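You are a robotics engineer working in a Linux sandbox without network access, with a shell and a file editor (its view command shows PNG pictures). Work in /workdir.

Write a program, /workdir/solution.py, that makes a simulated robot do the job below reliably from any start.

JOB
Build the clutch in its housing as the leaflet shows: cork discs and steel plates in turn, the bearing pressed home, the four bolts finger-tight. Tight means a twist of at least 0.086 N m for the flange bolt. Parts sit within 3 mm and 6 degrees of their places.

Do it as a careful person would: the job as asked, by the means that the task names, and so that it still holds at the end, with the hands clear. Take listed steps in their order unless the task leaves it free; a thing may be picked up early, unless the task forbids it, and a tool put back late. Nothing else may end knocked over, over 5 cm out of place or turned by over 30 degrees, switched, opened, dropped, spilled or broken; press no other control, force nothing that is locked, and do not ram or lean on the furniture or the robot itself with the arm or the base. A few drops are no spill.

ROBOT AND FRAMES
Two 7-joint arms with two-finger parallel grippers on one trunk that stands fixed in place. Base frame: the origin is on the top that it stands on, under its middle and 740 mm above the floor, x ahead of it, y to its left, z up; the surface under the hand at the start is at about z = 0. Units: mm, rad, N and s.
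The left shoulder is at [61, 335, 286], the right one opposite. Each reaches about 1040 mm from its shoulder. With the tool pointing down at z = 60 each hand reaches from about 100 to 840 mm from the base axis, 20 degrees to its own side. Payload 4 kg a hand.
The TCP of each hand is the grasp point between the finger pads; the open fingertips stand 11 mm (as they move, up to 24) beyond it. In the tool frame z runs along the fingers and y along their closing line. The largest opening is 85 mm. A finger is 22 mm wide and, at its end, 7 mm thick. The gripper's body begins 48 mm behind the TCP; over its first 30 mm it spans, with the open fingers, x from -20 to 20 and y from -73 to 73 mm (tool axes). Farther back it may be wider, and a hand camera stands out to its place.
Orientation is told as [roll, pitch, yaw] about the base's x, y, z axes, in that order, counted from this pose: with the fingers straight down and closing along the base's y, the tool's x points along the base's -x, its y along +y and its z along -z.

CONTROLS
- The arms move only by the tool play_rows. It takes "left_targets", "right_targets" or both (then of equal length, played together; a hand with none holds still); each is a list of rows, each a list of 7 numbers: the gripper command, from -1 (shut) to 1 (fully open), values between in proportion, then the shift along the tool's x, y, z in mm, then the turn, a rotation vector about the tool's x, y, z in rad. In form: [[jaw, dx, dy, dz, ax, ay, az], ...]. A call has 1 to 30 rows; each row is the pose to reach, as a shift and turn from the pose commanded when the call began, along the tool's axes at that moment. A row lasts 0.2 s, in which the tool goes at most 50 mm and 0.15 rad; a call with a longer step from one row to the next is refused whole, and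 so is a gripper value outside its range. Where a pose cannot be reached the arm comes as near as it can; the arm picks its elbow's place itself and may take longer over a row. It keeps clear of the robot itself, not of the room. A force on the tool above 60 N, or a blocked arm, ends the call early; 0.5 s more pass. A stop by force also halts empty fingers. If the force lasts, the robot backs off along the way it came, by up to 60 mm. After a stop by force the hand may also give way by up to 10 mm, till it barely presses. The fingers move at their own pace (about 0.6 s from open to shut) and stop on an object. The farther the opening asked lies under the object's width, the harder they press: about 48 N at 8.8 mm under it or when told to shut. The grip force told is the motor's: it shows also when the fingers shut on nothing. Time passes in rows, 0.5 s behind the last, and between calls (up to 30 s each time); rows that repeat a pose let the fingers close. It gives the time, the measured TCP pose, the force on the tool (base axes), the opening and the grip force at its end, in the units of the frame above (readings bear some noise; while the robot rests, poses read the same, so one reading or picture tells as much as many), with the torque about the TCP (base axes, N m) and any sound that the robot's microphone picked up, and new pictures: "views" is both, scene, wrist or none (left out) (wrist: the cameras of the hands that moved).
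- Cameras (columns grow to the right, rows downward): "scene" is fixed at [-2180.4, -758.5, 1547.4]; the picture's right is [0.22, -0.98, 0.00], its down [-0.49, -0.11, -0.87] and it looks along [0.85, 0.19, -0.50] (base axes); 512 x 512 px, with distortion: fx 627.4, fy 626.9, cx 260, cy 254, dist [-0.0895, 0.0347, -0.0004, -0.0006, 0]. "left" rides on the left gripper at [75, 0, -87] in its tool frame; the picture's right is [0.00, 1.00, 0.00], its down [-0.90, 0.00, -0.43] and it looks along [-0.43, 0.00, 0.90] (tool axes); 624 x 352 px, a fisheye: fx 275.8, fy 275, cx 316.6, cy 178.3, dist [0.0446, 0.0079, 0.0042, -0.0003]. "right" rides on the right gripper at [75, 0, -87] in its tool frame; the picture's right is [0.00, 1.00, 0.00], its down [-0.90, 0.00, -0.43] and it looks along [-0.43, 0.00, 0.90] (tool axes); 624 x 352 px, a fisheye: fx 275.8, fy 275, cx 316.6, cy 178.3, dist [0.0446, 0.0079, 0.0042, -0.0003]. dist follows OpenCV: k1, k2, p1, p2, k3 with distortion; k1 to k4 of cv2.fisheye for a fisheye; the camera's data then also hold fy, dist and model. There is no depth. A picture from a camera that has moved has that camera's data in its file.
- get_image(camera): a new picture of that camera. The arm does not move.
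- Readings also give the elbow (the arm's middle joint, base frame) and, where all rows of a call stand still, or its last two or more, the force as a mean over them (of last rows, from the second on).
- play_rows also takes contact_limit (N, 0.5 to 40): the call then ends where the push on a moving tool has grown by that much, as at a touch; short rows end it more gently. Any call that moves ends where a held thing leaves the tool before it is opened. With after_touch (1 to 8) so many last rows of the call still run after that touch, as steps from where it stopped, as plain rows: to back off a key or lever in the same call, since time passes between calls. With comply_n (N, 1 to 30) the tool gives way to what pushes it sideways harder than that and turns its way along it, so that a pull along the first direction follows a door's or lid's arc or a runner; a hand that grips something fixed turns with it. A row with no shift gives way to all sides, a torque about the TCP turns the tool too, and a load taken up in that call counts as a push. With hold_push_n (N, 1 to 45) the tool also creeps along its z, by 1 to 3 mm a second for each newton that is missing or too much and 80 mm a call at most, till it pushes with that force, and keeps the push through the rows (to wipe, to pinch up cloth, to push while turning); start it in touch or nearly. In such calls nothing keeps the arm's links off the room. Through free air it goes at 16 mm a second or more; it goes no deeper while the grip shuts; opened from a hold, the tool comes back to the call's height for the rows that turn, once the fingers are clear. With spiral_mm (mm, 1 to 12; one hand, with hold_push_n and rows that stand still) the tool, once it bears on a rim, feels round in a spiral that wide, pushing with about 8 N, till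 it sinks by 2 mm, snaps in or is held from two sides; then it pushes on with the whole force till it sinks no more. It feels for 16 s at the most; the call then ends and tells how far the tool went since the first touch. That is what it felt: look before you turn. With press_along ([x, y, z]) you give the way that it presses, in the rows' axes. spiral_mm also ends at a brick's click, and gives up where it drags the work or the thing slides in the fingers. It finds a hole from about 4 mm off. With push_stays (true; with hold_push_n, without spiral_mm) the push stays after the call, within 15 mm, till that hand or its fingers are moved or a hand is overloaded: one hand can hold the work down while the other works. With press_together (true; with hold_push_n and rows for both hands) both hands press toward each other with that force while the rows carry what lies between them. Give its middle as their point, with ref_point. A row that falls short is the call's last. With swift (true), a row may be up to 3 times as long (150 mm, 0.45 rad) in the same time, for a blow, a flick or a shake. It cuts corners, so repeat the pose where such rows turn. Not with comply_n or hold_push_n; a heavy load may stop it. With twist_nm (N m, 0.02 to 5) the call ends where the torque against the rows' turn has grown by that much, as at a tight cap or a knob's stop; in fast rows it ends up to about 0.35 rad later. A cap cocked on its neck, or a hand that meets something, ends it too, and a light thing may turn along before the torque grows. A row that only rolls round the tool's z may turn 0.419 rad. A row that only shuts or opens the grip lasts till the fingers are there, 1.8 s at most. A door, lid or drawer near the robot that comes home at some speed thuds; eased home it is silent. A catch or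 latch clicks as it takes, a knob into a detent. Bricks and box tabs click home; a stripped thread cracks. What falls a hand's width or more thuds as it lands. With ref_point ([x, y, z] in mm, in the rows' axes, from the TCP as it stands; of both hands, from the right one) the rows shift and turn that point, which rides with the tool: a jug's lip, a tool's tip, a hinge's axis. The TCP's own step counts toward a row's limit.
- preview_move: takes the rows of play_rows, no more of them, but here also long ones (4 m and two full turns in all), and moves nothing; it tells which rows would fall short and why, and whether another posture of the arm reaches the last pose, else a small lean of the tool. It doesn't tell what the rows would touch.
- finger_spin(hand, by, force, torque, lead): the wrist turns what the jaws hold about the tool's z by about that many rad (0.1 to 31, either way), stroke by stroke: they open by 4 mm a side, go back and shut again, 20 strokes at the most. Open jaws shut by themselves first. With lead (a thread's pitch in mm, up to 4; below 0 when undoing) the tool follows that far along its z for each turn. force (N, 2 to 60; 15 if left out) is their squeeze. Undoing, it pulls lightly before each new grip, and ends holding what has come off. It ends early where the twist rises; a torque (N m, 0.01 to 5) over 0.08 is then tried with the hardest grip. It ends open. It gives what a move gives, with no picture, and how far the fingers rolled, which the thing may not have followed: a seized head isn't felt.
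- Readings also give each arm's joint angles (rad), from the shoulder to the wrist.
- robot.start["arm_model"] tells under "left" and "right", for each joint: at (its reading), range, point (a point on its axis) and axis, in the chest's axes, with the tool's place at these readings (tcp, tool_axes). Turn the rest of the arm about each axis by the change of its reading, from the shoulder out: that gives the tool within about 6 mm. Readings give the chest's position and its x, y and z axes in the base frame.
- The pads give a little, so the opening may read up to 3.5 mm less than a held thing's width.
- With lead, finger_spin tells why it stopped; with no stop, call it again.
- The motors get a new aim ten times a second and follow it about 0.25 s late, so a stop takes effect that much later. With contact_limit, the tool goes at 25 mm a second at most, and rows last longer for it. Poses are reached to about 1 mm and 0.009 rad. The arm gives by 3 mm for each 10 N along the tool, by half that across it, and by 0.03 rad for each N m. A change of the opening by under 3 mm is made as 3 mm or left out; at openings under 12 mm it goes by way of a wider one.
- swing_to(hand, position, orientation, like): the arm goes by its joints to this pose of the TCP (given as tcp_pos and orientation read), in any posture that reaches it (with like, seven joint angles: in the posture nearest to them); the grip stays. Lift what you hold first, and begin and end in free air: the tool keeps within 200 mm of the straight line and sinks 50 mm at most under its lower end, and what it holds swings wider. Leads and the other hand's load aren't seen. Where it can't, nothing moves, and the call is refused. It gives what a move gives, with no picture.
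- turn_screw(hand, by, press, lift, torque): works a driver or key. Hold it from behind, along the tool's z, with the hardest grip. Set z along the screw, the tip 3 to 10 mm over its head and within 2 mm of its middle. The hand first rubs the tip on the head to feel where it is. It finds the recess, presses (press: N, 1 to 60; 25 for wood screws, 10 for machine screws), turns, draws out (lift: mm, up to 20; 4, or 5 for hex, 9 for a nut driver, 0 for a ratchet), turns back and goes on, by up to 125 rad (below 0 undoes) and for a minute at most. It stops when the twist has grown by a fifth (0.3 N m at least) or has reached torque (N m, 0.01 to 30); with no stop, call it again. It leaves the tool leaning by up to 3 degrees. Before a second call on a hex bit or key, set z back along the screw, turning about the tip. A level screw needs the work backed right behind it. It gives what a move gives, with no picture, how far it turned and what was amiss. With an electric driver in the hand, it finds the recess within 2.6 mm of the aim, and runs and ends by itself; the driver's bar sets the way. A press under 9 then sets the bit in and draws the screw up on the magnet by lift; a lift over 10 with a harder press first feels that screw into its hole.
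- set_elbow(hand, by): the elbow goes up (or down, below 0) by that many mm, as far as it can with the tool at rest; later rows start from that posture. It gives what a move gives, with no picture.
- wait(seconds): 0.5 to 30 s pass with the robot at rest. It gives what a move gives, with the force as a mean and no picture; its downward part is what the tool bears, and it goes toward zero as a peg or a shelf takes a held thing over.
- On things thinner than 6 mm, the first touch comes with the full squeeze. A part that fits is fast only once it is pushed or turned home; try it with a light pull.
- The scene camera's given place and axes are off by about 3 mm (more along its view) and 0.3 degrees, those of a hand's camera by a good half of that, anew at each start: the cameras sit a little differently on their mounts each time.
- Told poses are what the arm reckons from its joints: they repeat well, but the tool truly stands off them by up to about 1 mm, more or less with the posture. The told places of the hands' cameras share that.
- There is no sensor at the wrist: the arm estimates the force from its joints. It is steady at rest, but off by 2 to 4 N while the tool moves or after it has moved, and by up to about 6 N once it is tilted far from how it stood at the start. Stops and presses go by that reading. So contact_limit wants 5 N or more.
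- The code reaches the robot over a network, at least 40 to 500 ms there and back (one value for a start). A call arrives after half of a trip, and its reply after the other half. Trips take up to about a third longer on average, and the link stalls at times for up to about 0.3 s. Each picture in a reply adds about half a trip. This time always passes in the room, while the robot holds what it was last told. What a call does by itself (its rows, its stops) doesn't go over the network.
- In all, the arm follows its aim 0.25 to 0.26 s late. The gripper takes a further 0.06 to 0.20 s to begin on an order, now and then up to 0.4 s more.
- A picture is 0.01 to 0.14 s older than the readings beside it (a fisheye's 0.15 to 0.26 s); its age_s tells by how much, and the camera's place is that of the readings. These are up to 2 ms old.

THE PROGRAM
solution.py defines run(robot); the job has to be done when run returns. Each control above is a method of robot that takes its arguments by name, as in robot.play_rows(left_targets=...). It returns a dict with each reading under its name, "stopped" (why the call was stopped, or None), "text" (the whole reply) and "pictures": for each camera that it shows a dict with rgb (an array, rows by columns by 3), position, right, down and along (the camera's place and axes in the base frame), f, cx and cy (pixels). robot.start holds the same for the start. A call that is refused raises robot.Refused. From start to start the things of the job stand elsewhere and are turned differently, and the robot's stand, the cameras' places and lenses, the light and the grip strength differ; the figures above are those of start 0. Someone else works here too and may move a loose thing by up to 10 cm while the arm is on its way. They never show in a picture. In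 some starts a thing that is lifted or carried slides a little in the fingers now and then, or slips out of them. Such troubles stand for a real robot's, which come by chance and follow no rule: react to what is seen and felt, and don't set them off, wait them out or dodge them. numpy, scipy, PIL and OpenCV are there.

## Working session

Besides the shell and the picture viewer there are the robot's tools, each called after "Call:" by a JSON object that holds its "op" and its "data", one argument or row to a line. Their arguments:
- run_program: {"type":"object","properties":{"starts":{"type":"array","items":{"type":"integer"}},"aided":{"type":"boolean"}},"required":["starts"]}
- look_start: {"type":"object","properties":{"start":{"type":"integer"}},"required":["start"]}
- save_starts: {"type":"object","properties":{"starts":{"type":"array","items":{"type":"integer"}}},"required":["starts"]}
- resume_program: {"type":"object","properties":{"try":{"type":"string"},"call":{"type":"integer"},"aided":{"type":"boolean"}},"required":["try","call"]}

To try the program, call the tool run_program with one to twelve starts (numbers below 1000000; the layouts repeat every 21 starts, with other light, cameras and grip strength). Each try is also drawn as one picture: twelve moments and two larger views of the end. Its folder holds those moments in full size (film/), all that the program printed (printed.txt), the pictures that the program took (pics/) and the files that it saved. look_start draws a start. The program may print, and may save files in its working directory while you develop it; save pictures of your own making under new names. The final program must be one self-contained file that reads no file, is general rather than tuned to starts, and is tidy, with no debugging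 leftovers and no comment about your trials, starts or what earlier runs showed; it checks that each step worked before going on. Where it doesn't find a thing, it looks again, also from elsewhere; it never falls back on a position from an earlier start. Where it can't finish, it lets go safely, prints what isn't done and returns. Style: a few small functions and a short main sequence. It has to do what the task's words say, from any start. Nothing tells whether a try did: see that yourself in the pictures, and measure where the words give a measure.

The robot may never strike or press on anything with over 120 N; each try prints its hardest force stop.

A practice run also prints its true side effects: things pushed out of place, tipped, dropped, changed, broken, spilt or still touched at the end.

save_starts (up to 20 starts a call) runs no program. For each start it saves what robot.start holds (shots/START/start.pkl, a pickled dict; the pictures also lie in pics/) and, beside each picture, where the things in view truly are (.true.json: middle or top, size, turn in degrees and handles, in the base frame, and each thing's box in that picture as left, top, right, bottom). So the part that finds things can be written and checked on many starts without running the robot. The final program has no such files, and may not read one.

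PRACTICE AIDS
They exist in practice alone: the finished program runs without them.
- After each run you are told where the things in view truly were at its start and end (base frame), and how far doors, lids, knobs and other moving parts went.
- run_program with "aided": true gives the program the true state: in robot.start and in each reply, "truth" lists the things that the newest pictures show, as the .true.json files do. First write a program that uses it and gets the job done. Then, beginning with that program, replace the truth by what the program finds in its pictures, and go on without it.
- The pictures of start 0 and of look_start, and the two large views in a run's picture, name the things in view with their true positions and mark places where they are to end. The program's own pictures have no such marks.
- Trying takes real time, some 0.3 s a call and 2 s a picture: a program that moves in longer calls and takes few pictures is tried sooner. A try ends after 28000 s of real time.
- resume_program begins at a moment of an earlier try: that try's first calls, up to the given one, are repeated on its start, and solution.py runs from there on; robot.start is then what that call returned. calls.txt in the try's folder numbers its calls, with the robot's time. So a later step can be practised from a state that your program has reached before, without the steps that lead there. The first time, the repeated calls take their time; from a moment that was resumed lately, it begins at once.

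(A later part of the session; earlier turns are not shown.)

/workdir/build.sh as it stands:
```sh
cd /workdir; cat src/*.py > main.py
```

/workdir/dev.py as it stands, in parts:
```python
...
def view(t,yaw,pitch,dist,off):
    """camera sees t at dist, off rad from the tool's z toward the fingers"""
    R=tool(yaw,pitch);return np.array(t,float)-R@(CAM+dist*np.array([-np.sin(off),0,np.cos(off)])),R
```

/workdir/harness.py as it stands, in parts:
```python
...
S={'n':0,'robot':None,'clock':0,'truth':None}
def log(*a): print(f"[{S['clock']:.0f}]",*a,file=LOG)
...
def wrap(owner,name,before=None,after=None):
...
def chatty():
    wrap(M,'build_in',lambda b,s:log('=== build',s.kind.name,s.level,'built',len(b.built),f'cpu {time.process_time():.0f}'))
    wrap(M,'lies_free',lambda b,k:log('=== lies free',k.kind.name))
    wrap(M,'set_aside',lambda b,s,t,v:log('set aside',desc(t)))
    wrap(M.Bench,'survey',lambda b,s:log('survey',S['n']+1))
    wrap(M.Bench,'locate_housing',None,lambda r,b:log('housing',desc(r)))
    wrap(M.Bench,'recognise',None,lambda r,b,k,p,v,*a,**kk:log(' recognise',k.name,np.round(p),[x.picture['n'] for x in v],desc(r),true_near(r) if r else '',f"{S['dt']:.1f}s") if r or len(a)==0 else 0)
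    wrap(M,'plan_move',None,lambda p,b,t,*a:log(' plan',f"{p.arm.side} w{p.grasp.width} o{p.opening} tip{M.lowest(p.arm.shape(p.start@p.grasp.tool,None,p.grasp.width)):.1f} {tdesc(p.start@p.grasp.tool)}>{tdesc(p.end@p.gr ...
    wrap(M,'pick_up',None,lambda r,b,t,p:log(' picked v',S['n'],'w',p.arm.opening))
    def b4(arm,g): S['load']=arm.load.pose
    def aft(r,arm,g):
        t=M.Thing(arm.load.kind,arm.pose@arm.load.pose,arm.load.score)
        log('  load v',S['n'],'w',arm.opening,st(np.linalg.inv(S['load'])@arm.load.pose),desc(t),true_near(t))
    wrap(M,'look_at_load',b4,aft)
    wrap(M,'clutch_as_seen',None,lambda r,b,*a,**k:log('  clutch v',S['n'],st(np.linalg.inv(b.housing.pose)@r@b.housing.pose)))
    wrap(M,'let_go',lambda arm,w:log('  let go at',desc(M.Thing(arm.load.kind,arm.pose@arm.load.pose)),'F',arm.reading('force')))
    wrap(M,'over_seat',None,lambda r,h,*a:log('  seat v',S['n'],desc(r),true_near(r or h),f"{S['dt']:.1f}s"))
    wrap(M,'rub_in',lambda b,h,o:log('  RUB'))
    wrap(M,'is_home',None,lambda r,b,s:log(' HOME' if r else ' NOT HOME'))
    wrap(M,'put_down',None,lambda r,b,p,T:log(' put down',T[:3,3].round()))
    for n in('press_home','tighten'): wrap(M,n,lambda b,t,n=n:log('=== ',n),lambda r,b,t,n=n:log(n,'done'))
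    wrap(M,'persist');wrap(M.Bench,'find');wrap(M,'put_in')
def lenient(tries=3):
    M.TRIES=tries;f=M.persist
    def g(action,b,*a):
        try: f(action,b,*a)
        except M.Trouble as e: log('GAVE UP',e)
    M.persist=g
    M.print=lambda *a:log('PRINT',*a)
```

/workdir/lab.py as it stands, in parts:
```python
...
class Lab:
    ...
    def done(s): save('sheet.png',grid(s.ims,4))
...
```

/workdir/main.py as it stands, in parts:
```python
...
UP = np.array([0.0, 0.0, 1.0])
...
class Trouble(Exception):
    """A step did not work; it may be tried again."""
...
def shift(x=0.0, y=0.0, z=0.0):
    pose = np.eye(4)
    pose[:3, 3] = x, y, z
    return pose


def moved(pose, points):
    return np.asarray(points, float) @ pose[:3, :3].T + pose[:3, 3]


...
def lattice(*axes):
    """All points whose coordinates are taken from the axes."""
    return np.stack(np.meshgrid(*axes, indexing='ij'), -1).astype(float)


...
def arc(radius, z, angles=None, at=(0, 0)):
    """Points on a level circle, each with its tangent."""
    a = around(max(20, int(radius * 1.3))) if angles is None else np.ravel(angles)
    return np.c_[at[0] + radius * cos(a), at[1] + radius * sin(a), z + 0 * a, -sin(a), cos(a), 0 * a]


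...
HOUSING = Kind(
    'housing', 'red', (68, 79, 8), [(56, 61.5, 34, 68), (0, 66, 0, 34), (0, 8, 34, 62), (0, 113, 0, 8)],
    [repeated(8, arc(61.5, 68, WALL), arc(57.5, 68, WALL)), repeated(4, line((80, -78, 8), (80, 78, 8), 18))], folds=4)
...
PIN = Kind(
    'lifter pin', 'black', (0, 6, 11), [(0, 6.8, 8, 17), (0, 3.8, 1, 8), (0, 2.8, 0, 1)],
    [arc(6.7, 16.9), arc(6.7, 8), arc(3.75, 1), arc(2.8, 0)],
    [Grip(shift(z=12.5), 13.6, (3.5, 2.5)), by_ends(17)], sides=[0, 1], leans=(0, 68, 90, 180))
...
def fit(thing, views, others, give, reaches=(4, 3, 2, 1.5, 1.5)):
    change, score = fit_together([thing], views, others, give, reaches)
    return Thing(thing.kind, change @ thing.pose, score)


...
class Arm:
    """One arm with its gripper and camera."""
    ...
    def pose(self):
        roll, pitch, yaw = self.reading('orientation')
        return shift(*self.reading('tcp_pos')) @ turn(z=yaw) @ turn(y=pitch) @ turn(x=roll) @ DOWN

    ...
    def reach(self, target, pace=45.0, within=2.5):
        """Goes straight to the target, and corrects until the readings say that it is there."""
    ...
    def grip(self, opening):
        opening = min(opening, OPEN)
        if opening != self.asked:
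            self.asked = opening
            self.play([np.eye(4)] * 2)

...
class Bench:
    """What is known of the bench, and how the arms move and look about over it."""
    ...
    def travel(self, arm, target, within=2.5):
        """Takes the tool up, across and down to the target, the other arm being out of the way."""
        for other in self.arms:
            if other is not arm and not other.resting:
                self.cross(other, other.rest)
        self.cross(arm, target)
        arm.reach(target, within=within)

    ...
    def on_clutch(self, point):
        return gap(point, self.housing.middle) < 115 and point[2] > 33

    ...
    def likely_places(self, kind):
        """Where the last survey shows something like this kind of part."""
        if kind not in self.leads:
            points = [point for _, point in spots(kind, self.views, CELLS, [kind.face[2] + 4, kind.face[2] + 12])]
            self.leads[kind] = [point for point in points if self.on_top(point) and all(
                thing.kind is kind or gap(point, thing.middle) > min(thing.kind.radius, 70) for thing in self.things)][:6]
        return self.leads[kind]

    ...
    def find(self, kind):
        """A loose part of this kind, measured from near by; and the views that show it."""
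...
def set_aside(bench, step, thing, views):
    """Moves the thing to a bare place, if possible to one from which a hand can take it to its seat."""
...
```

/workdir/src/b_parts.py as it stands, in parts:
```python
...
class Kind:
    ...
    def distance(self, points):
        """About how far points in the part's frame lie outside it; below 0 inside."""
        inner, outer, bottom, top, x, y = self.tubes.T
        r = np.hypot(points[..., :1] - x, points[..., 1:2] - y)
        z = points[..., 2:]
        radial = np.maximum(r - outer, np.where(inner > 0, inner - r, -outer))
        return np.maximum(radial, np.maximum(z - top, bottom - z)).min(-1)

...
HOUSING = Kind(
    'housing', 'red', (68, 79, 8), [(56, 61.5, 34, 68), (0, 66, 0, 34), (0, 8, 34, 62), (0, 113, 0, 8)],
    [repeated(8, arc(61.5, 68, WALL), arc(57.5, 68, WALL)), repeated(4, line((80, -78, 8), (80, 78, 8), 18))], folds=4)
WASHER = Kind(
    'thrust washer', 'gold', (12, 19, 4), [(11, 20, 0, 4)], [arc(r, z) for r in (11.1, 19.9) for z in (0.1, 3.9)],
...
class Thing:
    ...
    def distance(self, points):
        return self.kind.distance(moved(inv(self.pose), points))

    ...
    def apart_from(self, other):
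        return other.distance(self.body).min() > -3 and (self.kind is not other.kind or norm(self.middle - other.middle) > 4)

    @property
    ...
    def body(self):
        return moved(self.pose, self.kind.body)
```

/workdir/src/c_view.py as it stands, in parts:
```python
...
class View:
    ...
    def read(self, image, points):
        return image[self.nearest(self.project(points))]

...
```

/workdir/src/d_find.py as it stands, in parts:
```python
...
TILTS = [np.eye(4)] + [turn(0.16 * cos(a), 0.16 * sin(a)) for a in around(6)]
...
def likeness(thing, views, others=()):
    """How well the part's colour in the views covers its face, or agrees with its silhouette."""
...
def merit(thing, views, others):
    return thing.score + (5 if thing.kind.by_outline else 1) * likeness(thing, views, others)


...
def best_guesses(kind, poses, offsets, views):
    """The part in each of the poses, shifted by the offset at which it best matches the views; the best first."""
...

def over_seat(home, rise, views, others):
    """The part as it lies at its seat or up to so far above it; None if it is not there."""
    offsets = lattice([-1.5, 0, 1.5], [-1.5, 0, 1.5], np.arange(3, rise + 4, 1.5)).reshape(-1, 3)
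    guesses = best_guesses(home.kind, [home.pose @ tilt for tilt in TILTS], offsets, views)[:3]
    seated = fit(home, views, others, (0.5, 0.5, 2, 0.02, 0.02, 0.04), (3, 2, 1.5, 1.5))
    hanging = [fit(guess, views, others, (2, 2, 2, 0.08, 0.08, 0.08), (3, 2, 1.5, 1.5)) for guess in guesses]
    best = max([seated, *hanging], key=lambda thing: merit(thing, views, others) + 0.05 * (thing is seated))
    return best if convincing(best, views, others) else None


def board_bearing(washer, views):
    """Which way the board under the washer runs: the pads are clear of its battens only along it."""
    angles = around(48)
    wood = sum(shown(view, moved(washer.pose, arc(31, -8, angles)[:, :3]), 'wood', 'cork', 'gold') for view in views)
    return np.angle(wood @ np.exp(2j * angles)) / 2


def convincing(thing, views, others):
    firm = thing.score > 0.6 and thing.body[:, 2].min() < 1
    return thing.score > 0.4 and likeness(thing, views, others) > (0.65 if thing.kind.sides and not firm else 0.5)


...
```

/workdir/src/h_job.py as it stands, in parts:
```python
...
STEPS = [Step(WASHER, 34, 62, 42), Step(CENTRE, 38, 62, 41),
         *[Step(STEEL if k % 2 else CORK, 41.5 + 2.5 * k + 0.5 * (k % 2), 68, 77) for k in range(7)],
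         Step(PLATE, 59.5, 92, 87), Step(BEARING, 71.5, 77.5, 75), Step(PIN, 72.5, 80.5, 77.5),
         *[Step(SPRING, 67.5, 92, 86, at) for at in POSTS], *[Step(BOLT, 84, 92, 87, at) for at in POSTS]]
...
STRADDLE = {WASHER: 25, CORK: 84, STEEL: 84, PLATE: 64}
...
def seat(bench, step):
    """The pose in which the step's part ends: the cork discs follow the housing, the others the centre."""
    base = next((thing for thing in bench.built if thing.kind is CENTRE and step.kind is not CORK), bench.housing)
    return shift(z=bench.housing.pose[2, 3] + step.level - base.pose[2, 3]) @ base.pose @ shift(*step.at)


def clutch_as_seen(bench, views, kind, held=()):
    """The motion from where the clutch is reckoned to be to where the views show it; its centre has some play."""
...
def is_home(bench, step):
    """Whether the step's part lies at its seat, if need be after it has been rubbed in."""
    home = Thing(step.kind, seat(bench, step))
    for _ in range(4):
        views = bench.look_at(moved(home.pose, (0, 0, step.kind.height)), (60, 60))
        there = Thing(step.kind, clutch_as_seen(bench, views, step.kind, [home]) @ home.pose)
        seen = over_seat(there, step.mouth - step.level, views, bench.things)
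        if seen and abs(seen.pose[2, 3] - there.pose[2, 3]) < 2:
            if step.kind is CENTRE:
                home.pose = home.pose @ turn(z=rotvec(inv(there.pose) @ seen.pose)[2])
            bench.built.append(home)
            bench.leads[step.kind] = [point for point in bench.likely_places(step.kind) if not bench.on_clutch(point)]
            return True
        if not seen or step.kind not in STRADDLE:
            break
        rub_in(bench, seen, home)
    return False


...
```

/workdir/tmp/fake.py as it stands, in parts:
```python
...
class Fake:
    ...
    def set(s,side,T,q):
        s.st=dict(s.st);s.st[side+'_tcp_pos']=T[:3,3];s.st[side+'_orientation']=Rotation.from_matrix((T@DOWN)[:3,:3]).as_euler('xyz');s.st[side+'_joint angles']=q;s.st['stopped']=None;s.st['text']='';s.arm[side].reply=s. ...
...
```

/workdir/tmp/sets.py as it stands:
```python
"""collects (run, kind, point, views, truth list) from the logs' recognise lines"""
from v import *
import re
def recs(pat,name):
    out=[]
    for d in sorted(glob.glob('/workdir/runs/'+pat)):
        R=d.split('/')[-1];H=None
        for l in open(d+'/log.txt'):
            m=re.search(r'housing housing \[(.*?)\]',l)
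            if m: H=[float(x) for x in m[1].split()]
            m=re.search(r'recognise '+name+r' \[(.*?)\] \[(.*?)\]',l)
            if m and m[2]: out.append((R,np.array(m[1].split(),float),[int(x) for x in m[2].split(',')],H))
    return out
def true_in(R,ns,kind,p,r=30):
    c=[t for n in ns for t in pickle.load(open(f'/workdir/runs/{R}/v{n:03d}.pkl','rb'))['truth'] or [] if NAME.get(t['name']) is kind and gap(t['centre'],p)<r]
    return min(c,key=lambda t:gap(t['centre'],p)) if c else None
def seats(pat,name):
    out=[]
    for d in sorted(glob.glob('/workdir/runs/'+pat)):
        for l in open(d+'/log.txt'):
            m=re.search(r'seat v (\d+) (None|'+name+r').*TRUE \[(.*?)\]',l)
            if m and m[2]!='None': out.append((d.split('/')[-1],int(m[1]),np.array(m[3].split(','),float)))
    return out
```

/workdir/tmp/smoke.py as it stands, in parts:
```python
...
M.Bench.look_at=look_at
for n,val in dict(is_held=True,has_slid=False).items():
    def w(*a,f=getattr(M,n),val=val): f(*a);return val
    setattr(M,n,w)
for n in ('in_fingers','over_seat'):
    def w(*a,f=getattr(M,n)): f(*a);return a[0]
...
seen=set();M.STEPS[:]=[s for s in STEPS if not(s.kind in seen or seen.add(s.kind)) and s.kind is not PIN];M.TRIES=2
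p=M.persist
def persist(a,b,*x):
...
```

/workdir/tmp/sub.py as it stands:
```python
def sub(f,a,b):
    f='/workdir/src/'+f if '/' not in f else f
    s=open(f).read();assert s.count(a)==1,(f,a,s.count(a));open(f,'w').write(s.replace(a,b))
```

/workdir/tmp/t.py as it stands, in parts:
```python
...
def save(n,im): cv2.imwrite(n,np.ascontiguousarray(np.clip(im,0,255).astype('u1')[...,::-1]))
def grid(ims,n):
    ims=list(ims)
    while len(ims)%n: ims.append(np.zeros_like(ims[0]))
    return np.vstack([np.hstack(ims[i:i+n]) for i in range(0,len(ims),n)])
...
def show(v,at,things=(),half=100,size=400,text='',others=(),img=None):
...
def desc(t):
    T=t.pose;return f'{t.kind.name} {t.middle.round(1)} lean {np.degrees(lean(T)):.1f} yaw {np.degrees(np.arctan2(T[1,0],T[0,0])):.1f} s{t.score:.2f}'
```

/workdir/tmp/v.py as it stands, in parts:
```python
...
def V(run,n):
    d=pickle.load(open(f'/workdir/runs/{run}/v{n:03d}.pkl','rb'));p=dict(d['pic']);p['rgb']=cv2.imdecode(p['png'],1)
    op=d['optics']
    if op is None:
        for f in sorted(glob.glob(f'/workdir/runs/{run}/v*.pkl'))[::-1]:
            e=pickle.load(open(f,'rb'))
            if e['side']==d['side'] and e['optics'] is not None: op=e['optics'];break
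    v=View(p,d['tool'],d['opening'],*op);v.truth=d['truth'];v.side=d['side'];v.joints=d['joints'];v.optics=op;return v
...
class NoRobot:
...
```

```bash
cd /workdir/tmp; cat > a.py <<'E'
from sub import sub
sub('d_find.py',"""    firm = thing.score > 0.6 and thing.body[:, 2].min() < 1
    return thing.score > 0.4 and likeness(thing, views, others) > (0.65 if thing.kind.sides and not firm else 0.5)
""","""    \"\"\"Whether both the edges and the colours speak for the thing.\"\"\"
    colours = likeness(thing, views, others)
    return thing.score > 0.4 and colours > 0.45 and thing.score + colours > 1.12
""")
sub('h_job.py',"""        if not seen or step.kind not in STRADDLE:""","""        if not seen or seen.pose[2, 3] < there.pose[2, 3] or step.kind not in STRADDLE:""")
E
python3 a.py; cd ..; sh build.sh; cd tmp; cat > a.py <<'E'
from sets import *
ims=[]
for R,n,c in seats('022_*','lifter pin'):
    H=[h for h in recs(R,'bearing')][0][3];b=Bench(NoRobot());b.housing=Thing(HOUSING,shift(*H[:2],0))
    vs=[V(R,n-1),V(R,n)]
    yaw=0
    for s in STEPS[1:2]+STEPS[9:11]: b.built.append(Thing(s.kind,seat(b,s)))
    st=STEPS[11];home=Thing(PIN,seat(b,st));there=Thing(PIN,clutch_as_seen(b,vs,PIN,[home])@home.pose)
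    t=over_seat(there,st.mouth-st.level,vs,b.things);s=fit(there,vs,b.things,(0.5,0.5,2,.02,.02,.04),(3,2,1.5,1.5))
    print(R,c,there.middle,t and (desc(t),round(likeness(t,vs),2)),'|',desc(s),round(likeness(s,vs),2))
    ims+=[show(v,s.middle,[s],half=40,size=190,others=b.things) for v in vs]
save('a.png',grid(ims,6))
E
python3 a.py
```

```text
022_start109 [276. 101.  80.] [276.02 101.07  81.04] ('lifter pin [275.1 100.7  86.2] lean 7.9 yaw 0.5 s0.61', np.float64(0.77)) | lifter pin [276.1 101.1  80.7] lean 0.2 yaw 0.7 s0.45 0.74
022_start112 [ 276. -300.   80.] [ 276.58 -300.7    81.11] ('lifter pin [ 274.9 -300.7   84.1] lean 2.3 yaw 1.1 s0.65', np.float64(0.82)) | lifter pin [ 276.3 -301.    80.4] lean 0.2 yaw 1.1 s0.52 0.83
022_start114 [ 276. -300.   80.] [ 275.4  -299.61   81.14] ('lifter pin [ 274.4 -297.9   81.6] lean 10.0 yaw -0.7 s0.57', np.float64(0.75)) | lifter pin [ 275.1 -299.2   80.7] lean 0.2 yaw -0.9 s0.47 0.77
022_start119 [ 276. -300.   80.] [ 275.49 -301.54   81.37] ('lifter pin [ 274.3 -302.5   83.4] lean 9.9 yaw 0.3 s0.64', np.float64(0.82)) | lifter pin [ 275.4 -301.7   81.3] lean 0.1 yaw 0.7 s0.50 0.81
022_start58 [ 276. -100.   81.] [ 276.3  -100.2    81.45] ('lifter pin [277.4 -98.2  83.5] lean 10.9 yaw -0.2 s0.57', np.float64(0.84)) | lifter pin [ 276.4 -100.    81.4] lean 0.3 yaw 0.2 s0.48 0.8
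```

View /workdir/tmp/a.png

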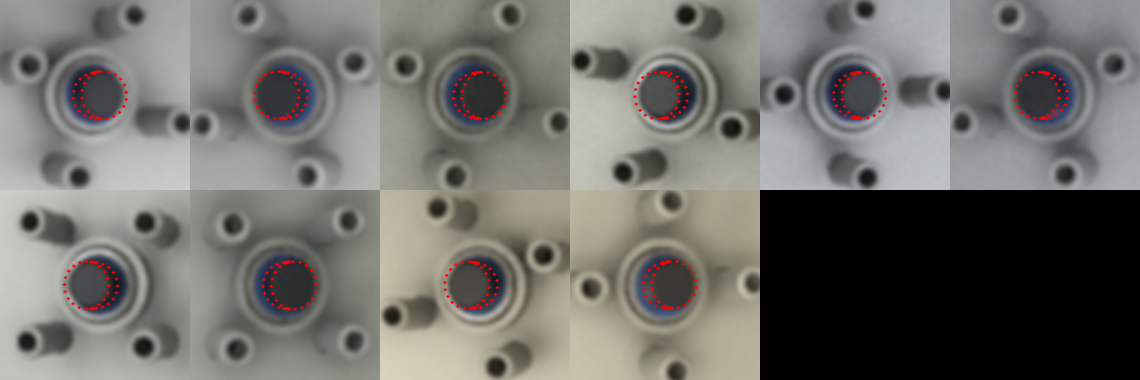

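```bash
cd /workdir/tmp; cat > a.py <<'E'
from sets import *
for name in('bearing','lifter pin'):
  for R,n,c in seats('022_*',name):
    H=[h for h in recs(R,'bearing')][0][3];b=Bench(NoRobot());b.housing=Thing(HOUSING,shift(*H[:2],0))
    vs=[V(R,n-1),V(R,n)]
    for s in STEPS[1:2]+STEPS[9:11]: b.built.append(Thing(s.kind,seat(b,s)))
    st=STEPS[11];home=Thing(PIN,seat(b,st));there=Thing(PIN,clutch_as_seen(b,vs,PIN,[home])@home.pose)
    s=fit(there,vs,b.things,(0.5,0.5,2,.02,.02,.04),(3,2,1.5,1.5))
    pts=moved(s.pose,np.vstack([arc(r,17)[:,:3] for r in (1,3,5)]))
    g=[np.log(v.read(v.rgb,pts)+8).std(0).max() for v in vs]
    print(name,R,s.middle,round(s.score,2),round(likeness(s,vs),2),np.round(g,2))
E
python3 a.py
```

```text
bearing 022_start108 [275.33   0.32  80.36] 0.6 0.46 [0.67 0.44]
bearing 022_start109 [276.06 101.13  80.46] 0.72 0.42 [0.59 0.39]
bearing 022_start112 [ 275.9  -300.06   80.11] 0.71 0.46 [0.62 0.61]
bearing 022_start114 [ 276.14 -299.92   80.98] 0.57 0.41 [0.61 0.44]
bearing 022_start119 [ 276.81 -299.78   80.26] 0.73 0.43 [0.64 0.52]
bearing 022_start122 [275.13   0.48  80.08] 0.71 0.4 [0.58 0.42]
bearing 022_start58 [275.98 -99.74  81.69] 0.55 0.36 [0.64 0.43]
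lifter pin 022_start109 [276.11 101.12  80.75] 0.45 0.74 [0.05 0.02]
lifter pin 022_start112 [ 276.33 -300.97   80.37] 0.52 0.83 [0.03 0.04]
lifter pin 022_start114 [ 275.14 -299.24   80.7 ] 0.47 0.77 [0.06 0.02]
lifter pin 022_start119 [ 275.38 -301.73   81.26] 0.5 0.81 [0.08 0.02]
lifter pin 022_start58 [276.39 -99.99  81.44] 0.48 0.8 [0.04 0.02]
```

```bash
cd /workdir/tmp; cat > a.py <<'E'
from sub import sub
s=open('/workdir/src/d_find.py').read();i=s.index('def over_seat');j=s.index('def board_bearing')
s=s[:i]+'''def over_seat(home, rise, views, others):
    """The part as it lies at its seat, or a large one up to so far above it; None if it is not there."""
    best = seated = fit(home, views, others, (0.5, 0.5, 2, 0.02, 0.02, 0.04), (3, 2, 1.5, 1.5))
    if home.kind is PIN:   # its plain top hides the bearing's bore and inner ring
        top = moved(seated.pose, np.vstack([arc(radius, PIN.height)[:, :3] for radius in (1, 3, 4.5)]))
        plain = all(np.log(view.read(view.rgb, top) + 8).std(0).max() < 0.22 for view in views)
        return seated if plain and likeness(seated, views) > 0.55 else None
    if not home.kind.small:
        offsets = lattice([-1.5, 0, 1.5], [-1.5, 0, 1.5], np.arange(3, rise + 4, 1.5)).reshape(-1, 3)
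        guesses = best_guesses(home.kind, [home.pose @ tilt for tilt in TILTS], offsets, views)[:3]
        hanging = [fit(guess, views, others, (2, 2, 2, 0.08, 0.08, 0.08), (3, 2, 1.5, 1.5)) for guess in guesses]
        best = max([seated, *hanging], key=lambda thing: merit(thing, views, others) + 0.05 * (thing is seated))
    return best if convincing(best, views, others) else None


'''+s[j:]
open('/workdir/src/d_find.py','w').write(s)
H='/workdir/harness.py'
sub(H,"def b4(arm,g)","def b4(arm)");sub(H,"def aft(r,arm,g)","def aft(r,arm)")
sub(H,"lambda arm,w:log('  let go","lambda b,arm:log('  let go")
sub(H,"wrap(M,'persist');","wrap(M,'persist',None,lambda r,*a:r or log('GAVE UP',a[1].__name__));wrap(M,'free_hands',lambda b:[log('  FREE',a.side,a.holds,desc(a.carried)) for a in b.arms if a.load]);")
sub(H,"lambda b,k:log('=== lies free',k.kind.name))","lambda b,k:log('=== lies free',k.kind.name));M.print=lambda *a:(log('PRINT',*a),'again' in a[0] or print(*a))")
s=open(H).read();s=s[:s.index('def lenient')]+'''TRUEZ={'thrust washer':36,'clutch centre':65,'spring plate':69.5,'bearing':76,'lifter pin':80.5,'spring':80,'flange bolt':96}
def truth_home():
    """is_home is told right by the truth, and the log says so"""
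    f=M.is_home
    def g(b,s):
        r=f(b,s);home=M.Thing(s.kind,M.seat(b,s));want=home.middle+[0,0,.5]
        key=s.kind.name.split()[-1] if s.kind is not M.STEEL else 'steel'
        c=[x for x in S['truth'] or [] if key in x['name'] and (s.kind is not M.SPRING or 'plate' not in x['name']) and (s.kind is not M.PLATE or 'spring' in x['name'])]
        d=min([np.linalg.norm(np.array(x['centre'])-want) for x in c],default=99)
        if d<2.5 and not r:
            log('FALSE NOT HOME',round(d,1));b.built.append(home);b.leads[s.kind]=[p for p in b.likely_places(s.kind) if not b.on_clutch(p)];return True
        if d>3 and r: log('FALSE HOME?',round(d,1))
        return r
    M.is_home=g
def bench_first(kinds):
    f=M.build_in;done=set()
    def g(b,s):
        if s.kind in kinds and id(s) not in done:
            t,v=b.find(s.kind);M.set_aside(b,s,t,v);done.add(id(s))
        return f(b,s)
    M.build_in=g
def drops(seed,where,chance=1.0):
    """lets each part fall once: 'lift' over its place, 'clutch' near the housing"""
    rng=np.random.default_rng(seed);f=M.put_in;done=set()
    def g(b,s,plan):
        if id(s) not in done and rng.random()<chance:
            done.add(id(s));a=plan.arm
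            if where=='lift': a.reach(M.shift(z=rng.uniform(30,60))@a.pose)
            else:
                o=rng.normal(0,18,2);b.travel(a,M.shift(*o,max(s.mouth,92 if len(b.built)>1 else 68)-plan.end[2,3]+15)@plan.end@np.linalg.inv(a.load.pose))
            log('DROP',desc(a.carried));a.grip(a.span+12);raise M.Trouble('dropped on purpose')
        done.add(id(s));return f(b,s,plan)
    M.put_in=g
''';open(H,'w').write(s)
sub('/workdir/tmp/smoke.py',"""for n,val in dict(is_held=True,has_slid=False).items():
    def w(*a,f=getattr(M,n),val=val): f(*a);return val
    setattr(M,n,w)
""","""hh=M.Arm.holds;M.Arm.holds=property(lambda a:hh.fget(a) or True)
""")
s=open('/workdir/tmp/smoke.py').read();i=s.index('p=M.persist');j=s.index('exec(')
open('/workdir/tmp/smoke.py','w').write(s[:i]+s[j:])
E
python3 a.py; cd ..; sh build.sh; cd tmp; time python3 smoke.py 2>&1 | tail -20
```

```text
Trying again: the clutch centre was not found
Trying again: the clutch centre was not found
Trying again: the clutch centre was not found
Trying again: the clutch centre was not found
Not done: clutch centre, cork disc, steel plate, spring plate, bearing, spring, flange bolt.
real	8m0.272s
user	7m57.926s
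sys	0m2.275s
```

```bash
cd /workdir/tmp; cp ev.pkl ev_old.pkl; time python3 ev.py centre,plate 2>&1 | tail -20
```

```text
   MISS clutch centre 017_start0 [35, 36] [ 370. -248.   27.] 0
   MISS clutch centre 017_start1 [35, 36] [435. -23.  27.] 0
   MISS clutch centre 017_start7 [35, 36] [ 440. -311.   27.] 0
   MISS clutch centre 017_start9 [35, 36] [ 427. -314.   27.] 0
   MISS clutch centre 017_start11 [35, 36] [434. -95.  27.] 0
   MISS clutch centre 017_start16 [35, 36] [ 428. -109.   27.] 0
   MISS clutch centre 017_start17 [35, 36] [438.   8.  27.] 0
clutch centre 6 of 13 mean [0.32 0.41 0.   0.02 0.85 0.65 5.37] min [0.77 0.58]
   MISS steel plate 017_start4 [33, 34] [396. -65.  13.] 0
   MISS steel plate 017_start5 [31, 32] [396. -65.  13.] 0
   MISS steel plate 017_start9 [31, 32] [ 253. -466.   13.] 0
   OFF 017_start17 [27, 28] steel plate [ 274.5 -160.9   13. ] lean 0.0 yaw 6.6 s0.54 [276.0, -159.0, 13.0] 0
steel plate 36 of 39 mean [0.57 0.49 0.04 0.   0.81 0.98 1.31] min [0.45 0.71]
spring plate 13 of 13 mean [0.48 0.55 0.26 0.12 0.86 0.79 3.44] min [0.65 0.77]
real	1m31.624s
user	2m46.304s
sys	0m2.165s
```

```bash
cd /workdir/tmp; cat > a.py <<'E'
from sub import sub
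sub('b_parts.py',"""        return other.distance(self.body).min() > -3 and (self.kind is not other.kind or norm(self.middle - other.middle) > 4)
""","""        twins = self.kind is other.kind and norm(self.middle - other.middle) < 4
        return not twins and other.distance(self.middle) > -5
""")
sub('b_parts.py',"""    'housing', 'red', (68, 79, 8), [(56, 61.5, 34, 68), (0, 66, 0, 34), (0, 8, 34, 62), (0, 113, 0, 8)],
""","""    'housing', 'red', (68, 79, 8),
    [(56, 61.5, 34, 68), (0, 66, 0, 34), (0, 8, 34, 62), (0, 94, 0, 8)] + [(0, 22, 0, 8, *at) for at in product((-66, 66), repeat=2)],
""")
E
python3 a.py; cd ..; sh build.sh; cd tmp; python3 - <<'E'
import pickle
print([(r[0],r[1],r[2]) for r in pickle.load(open('ev_old.pkl','rb')) if not r[3]])
E
time python3 ev.py 2>&1 | tail -30
```

```text
[('spring', '017_start0', [39, 40]), ('steel plate', '017_start4', [33, 34]), ('steel plate', '017_start5', [31, 32]), ('steel plate', '017_start9', [31, 32])]
thrust washer 13 of 13 mean [0.48 0.39 0.52 0.   0.75 1.   0.6 ] min [0.7 1. ]
clutch centre 13 of 13 mean [0.34 0.41 0.   0.02 0.81 0.65 5.06] min [0.72 0.58]
cork disc 13 of 13 mean [0.43 0.38 0.5  0.   0.77 0.82 1.67] min [0.54 0.76]
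   MISS steel plate 017_start4 [33, 34] [396. -65.  13.] 0
   MISS steel plate 017_start5 [31, 32] [396. -65.  13.] 0
   MISS steel plate 017_start9 [31, 32] [ 253. -466.   13.] 0
   OFF 017_start17 [27, 28] steel plate [ 274.5 -160.9   13. ] lean 0.0 yaw 6.6 s0.54 [276.0, -159.0, 13.0] 0
steel plate 36 of 39 mean [0.57 0.49 0.04 0.   0.81 0.98 1.44] min [0.45 0.71]
spring plate 13 of 13 mean [0.48 0.55 0.26 0.12 0.86 0.79 3.6 ] min [0.65 0.77]
   OFF 017_start17 [33, 34] bearing [ 526.8 -110.2    4.5] lean 0.0 yaw -4.2 s0.73 [527.0, -108.0, 5.0] 0
bearing 13 of 13 mean [0.59 0.47 0.5  0.   0.74 0.97 0.53] min [0.67 0.89]
lifter pin 13 of 13 mean [0.4  0.55 0.5  0.08 0.84 0.82 1.85] min [0.65 0.72]
   MISS spring 017_start0 [39, 40] [ 81. -45.  12.] 0
spring 51 of 52 mean [0.49 0.49 0.05 0.   0.71 0.83 0.74] min [0.44 0.78]
   no truth 017_start1 [19, 20] flange bolt [ 602.4 -339.9   10.2] lean 106.4 yaw -95.4 s0.77
   no truth 017_start3 [15, 16] flange bolt [ 199.6 -530.5   10.2] lean 106.4 yaw -168.9 s0.73
   no truth 017_start3 [21, 22] flange bolt [ 543.5 -429.    10.2] lean 106.4 yaw 13.7 s0.64
   no truth 017_start3 [23, 24] flange bolt [ 107.6 -403.5   10.2] lean 106.4 yaw 43.5 s0.74
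   OFF 017_start5 [19, 20] flange bolt [ 134.6 -270.4   10.2] lean 106.4 yaw 71.8 s0.61 [134.0, -270.0, 10.0] 112
   no truth 017_start9 [17, 18] flange bolt [ 388.5 -792.6   10.2] lean 106.4 yaw 136.6 s0.69
   no truth 017_start9 [21, 22] flange bolt [ 556.2 -693.3   10.2] lean 106.4 yaw -43.7 s0.54
   no truth 017_start9 [33, 34] flange bolt [  81.6 -410.9   10.2] lean 106.4 yaw -169.0 s0.64
   no truth 017_start16 [19, 20] flange bolt [  44.  -595.8   10.2] lean 106.4 yaw -147.4 s0.72
   OFF 017_start17 [23, 24] flange bolt [   1.9 -217.9   10.2] lean 106.4 yaw 126.5 s0.79 [4.0, -217.0, 10.0] 107
   OFF 017_start18 [19, 20] flange bolt [ 214.7 -636.4   10.2] lean 106.4 yaw -82.4 s0.61 [215.0, -637.0, 10.0] 112
flange bolt 44 of 52 mean [0.49 0.39 0.21 0.83 0.71 0.81 2.14] min [0.58 0.74]
real	3m28.475s
user	6m21.058s
sys	0m4.188s
```

```bash
cd /workdir/tmp; time timeout 400 python3 smoke.py 2>&1 | tail -20; cd ..; cat > solution.py <<'E'
import sys,os;sys.path.insert(0,'/workdir')
from harness import *
chatty();truth_home();M.TRIES=4;N=int(os.getcwd().split('start')[-1])
if N<147:   # small parts
    M.STEPS[:]=M.STEPS[1:2]+M.STEPS[9:];S['cap']=2800
elif N<168: # pinch from the bare bench
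    M.STEPS[:]=M.STEPS[:6];bench_first((M.WASHER,M.CORK,M.STEEL));S['cap']=2200
elif N<189:
    M.STEPS[:]=M.STEPS[:12];drops(N,'lift');S['cap']=2600
else:
    M.STEPS[:]=M.STEPS[:12];drops(N,'clutch');S['cap']=2600
@guarded
def run(robot): M.run(robot)
E
```

```text
The clutch is built.
real	1m42.398s
user	1m39.126s
sys	0m3.446s
```

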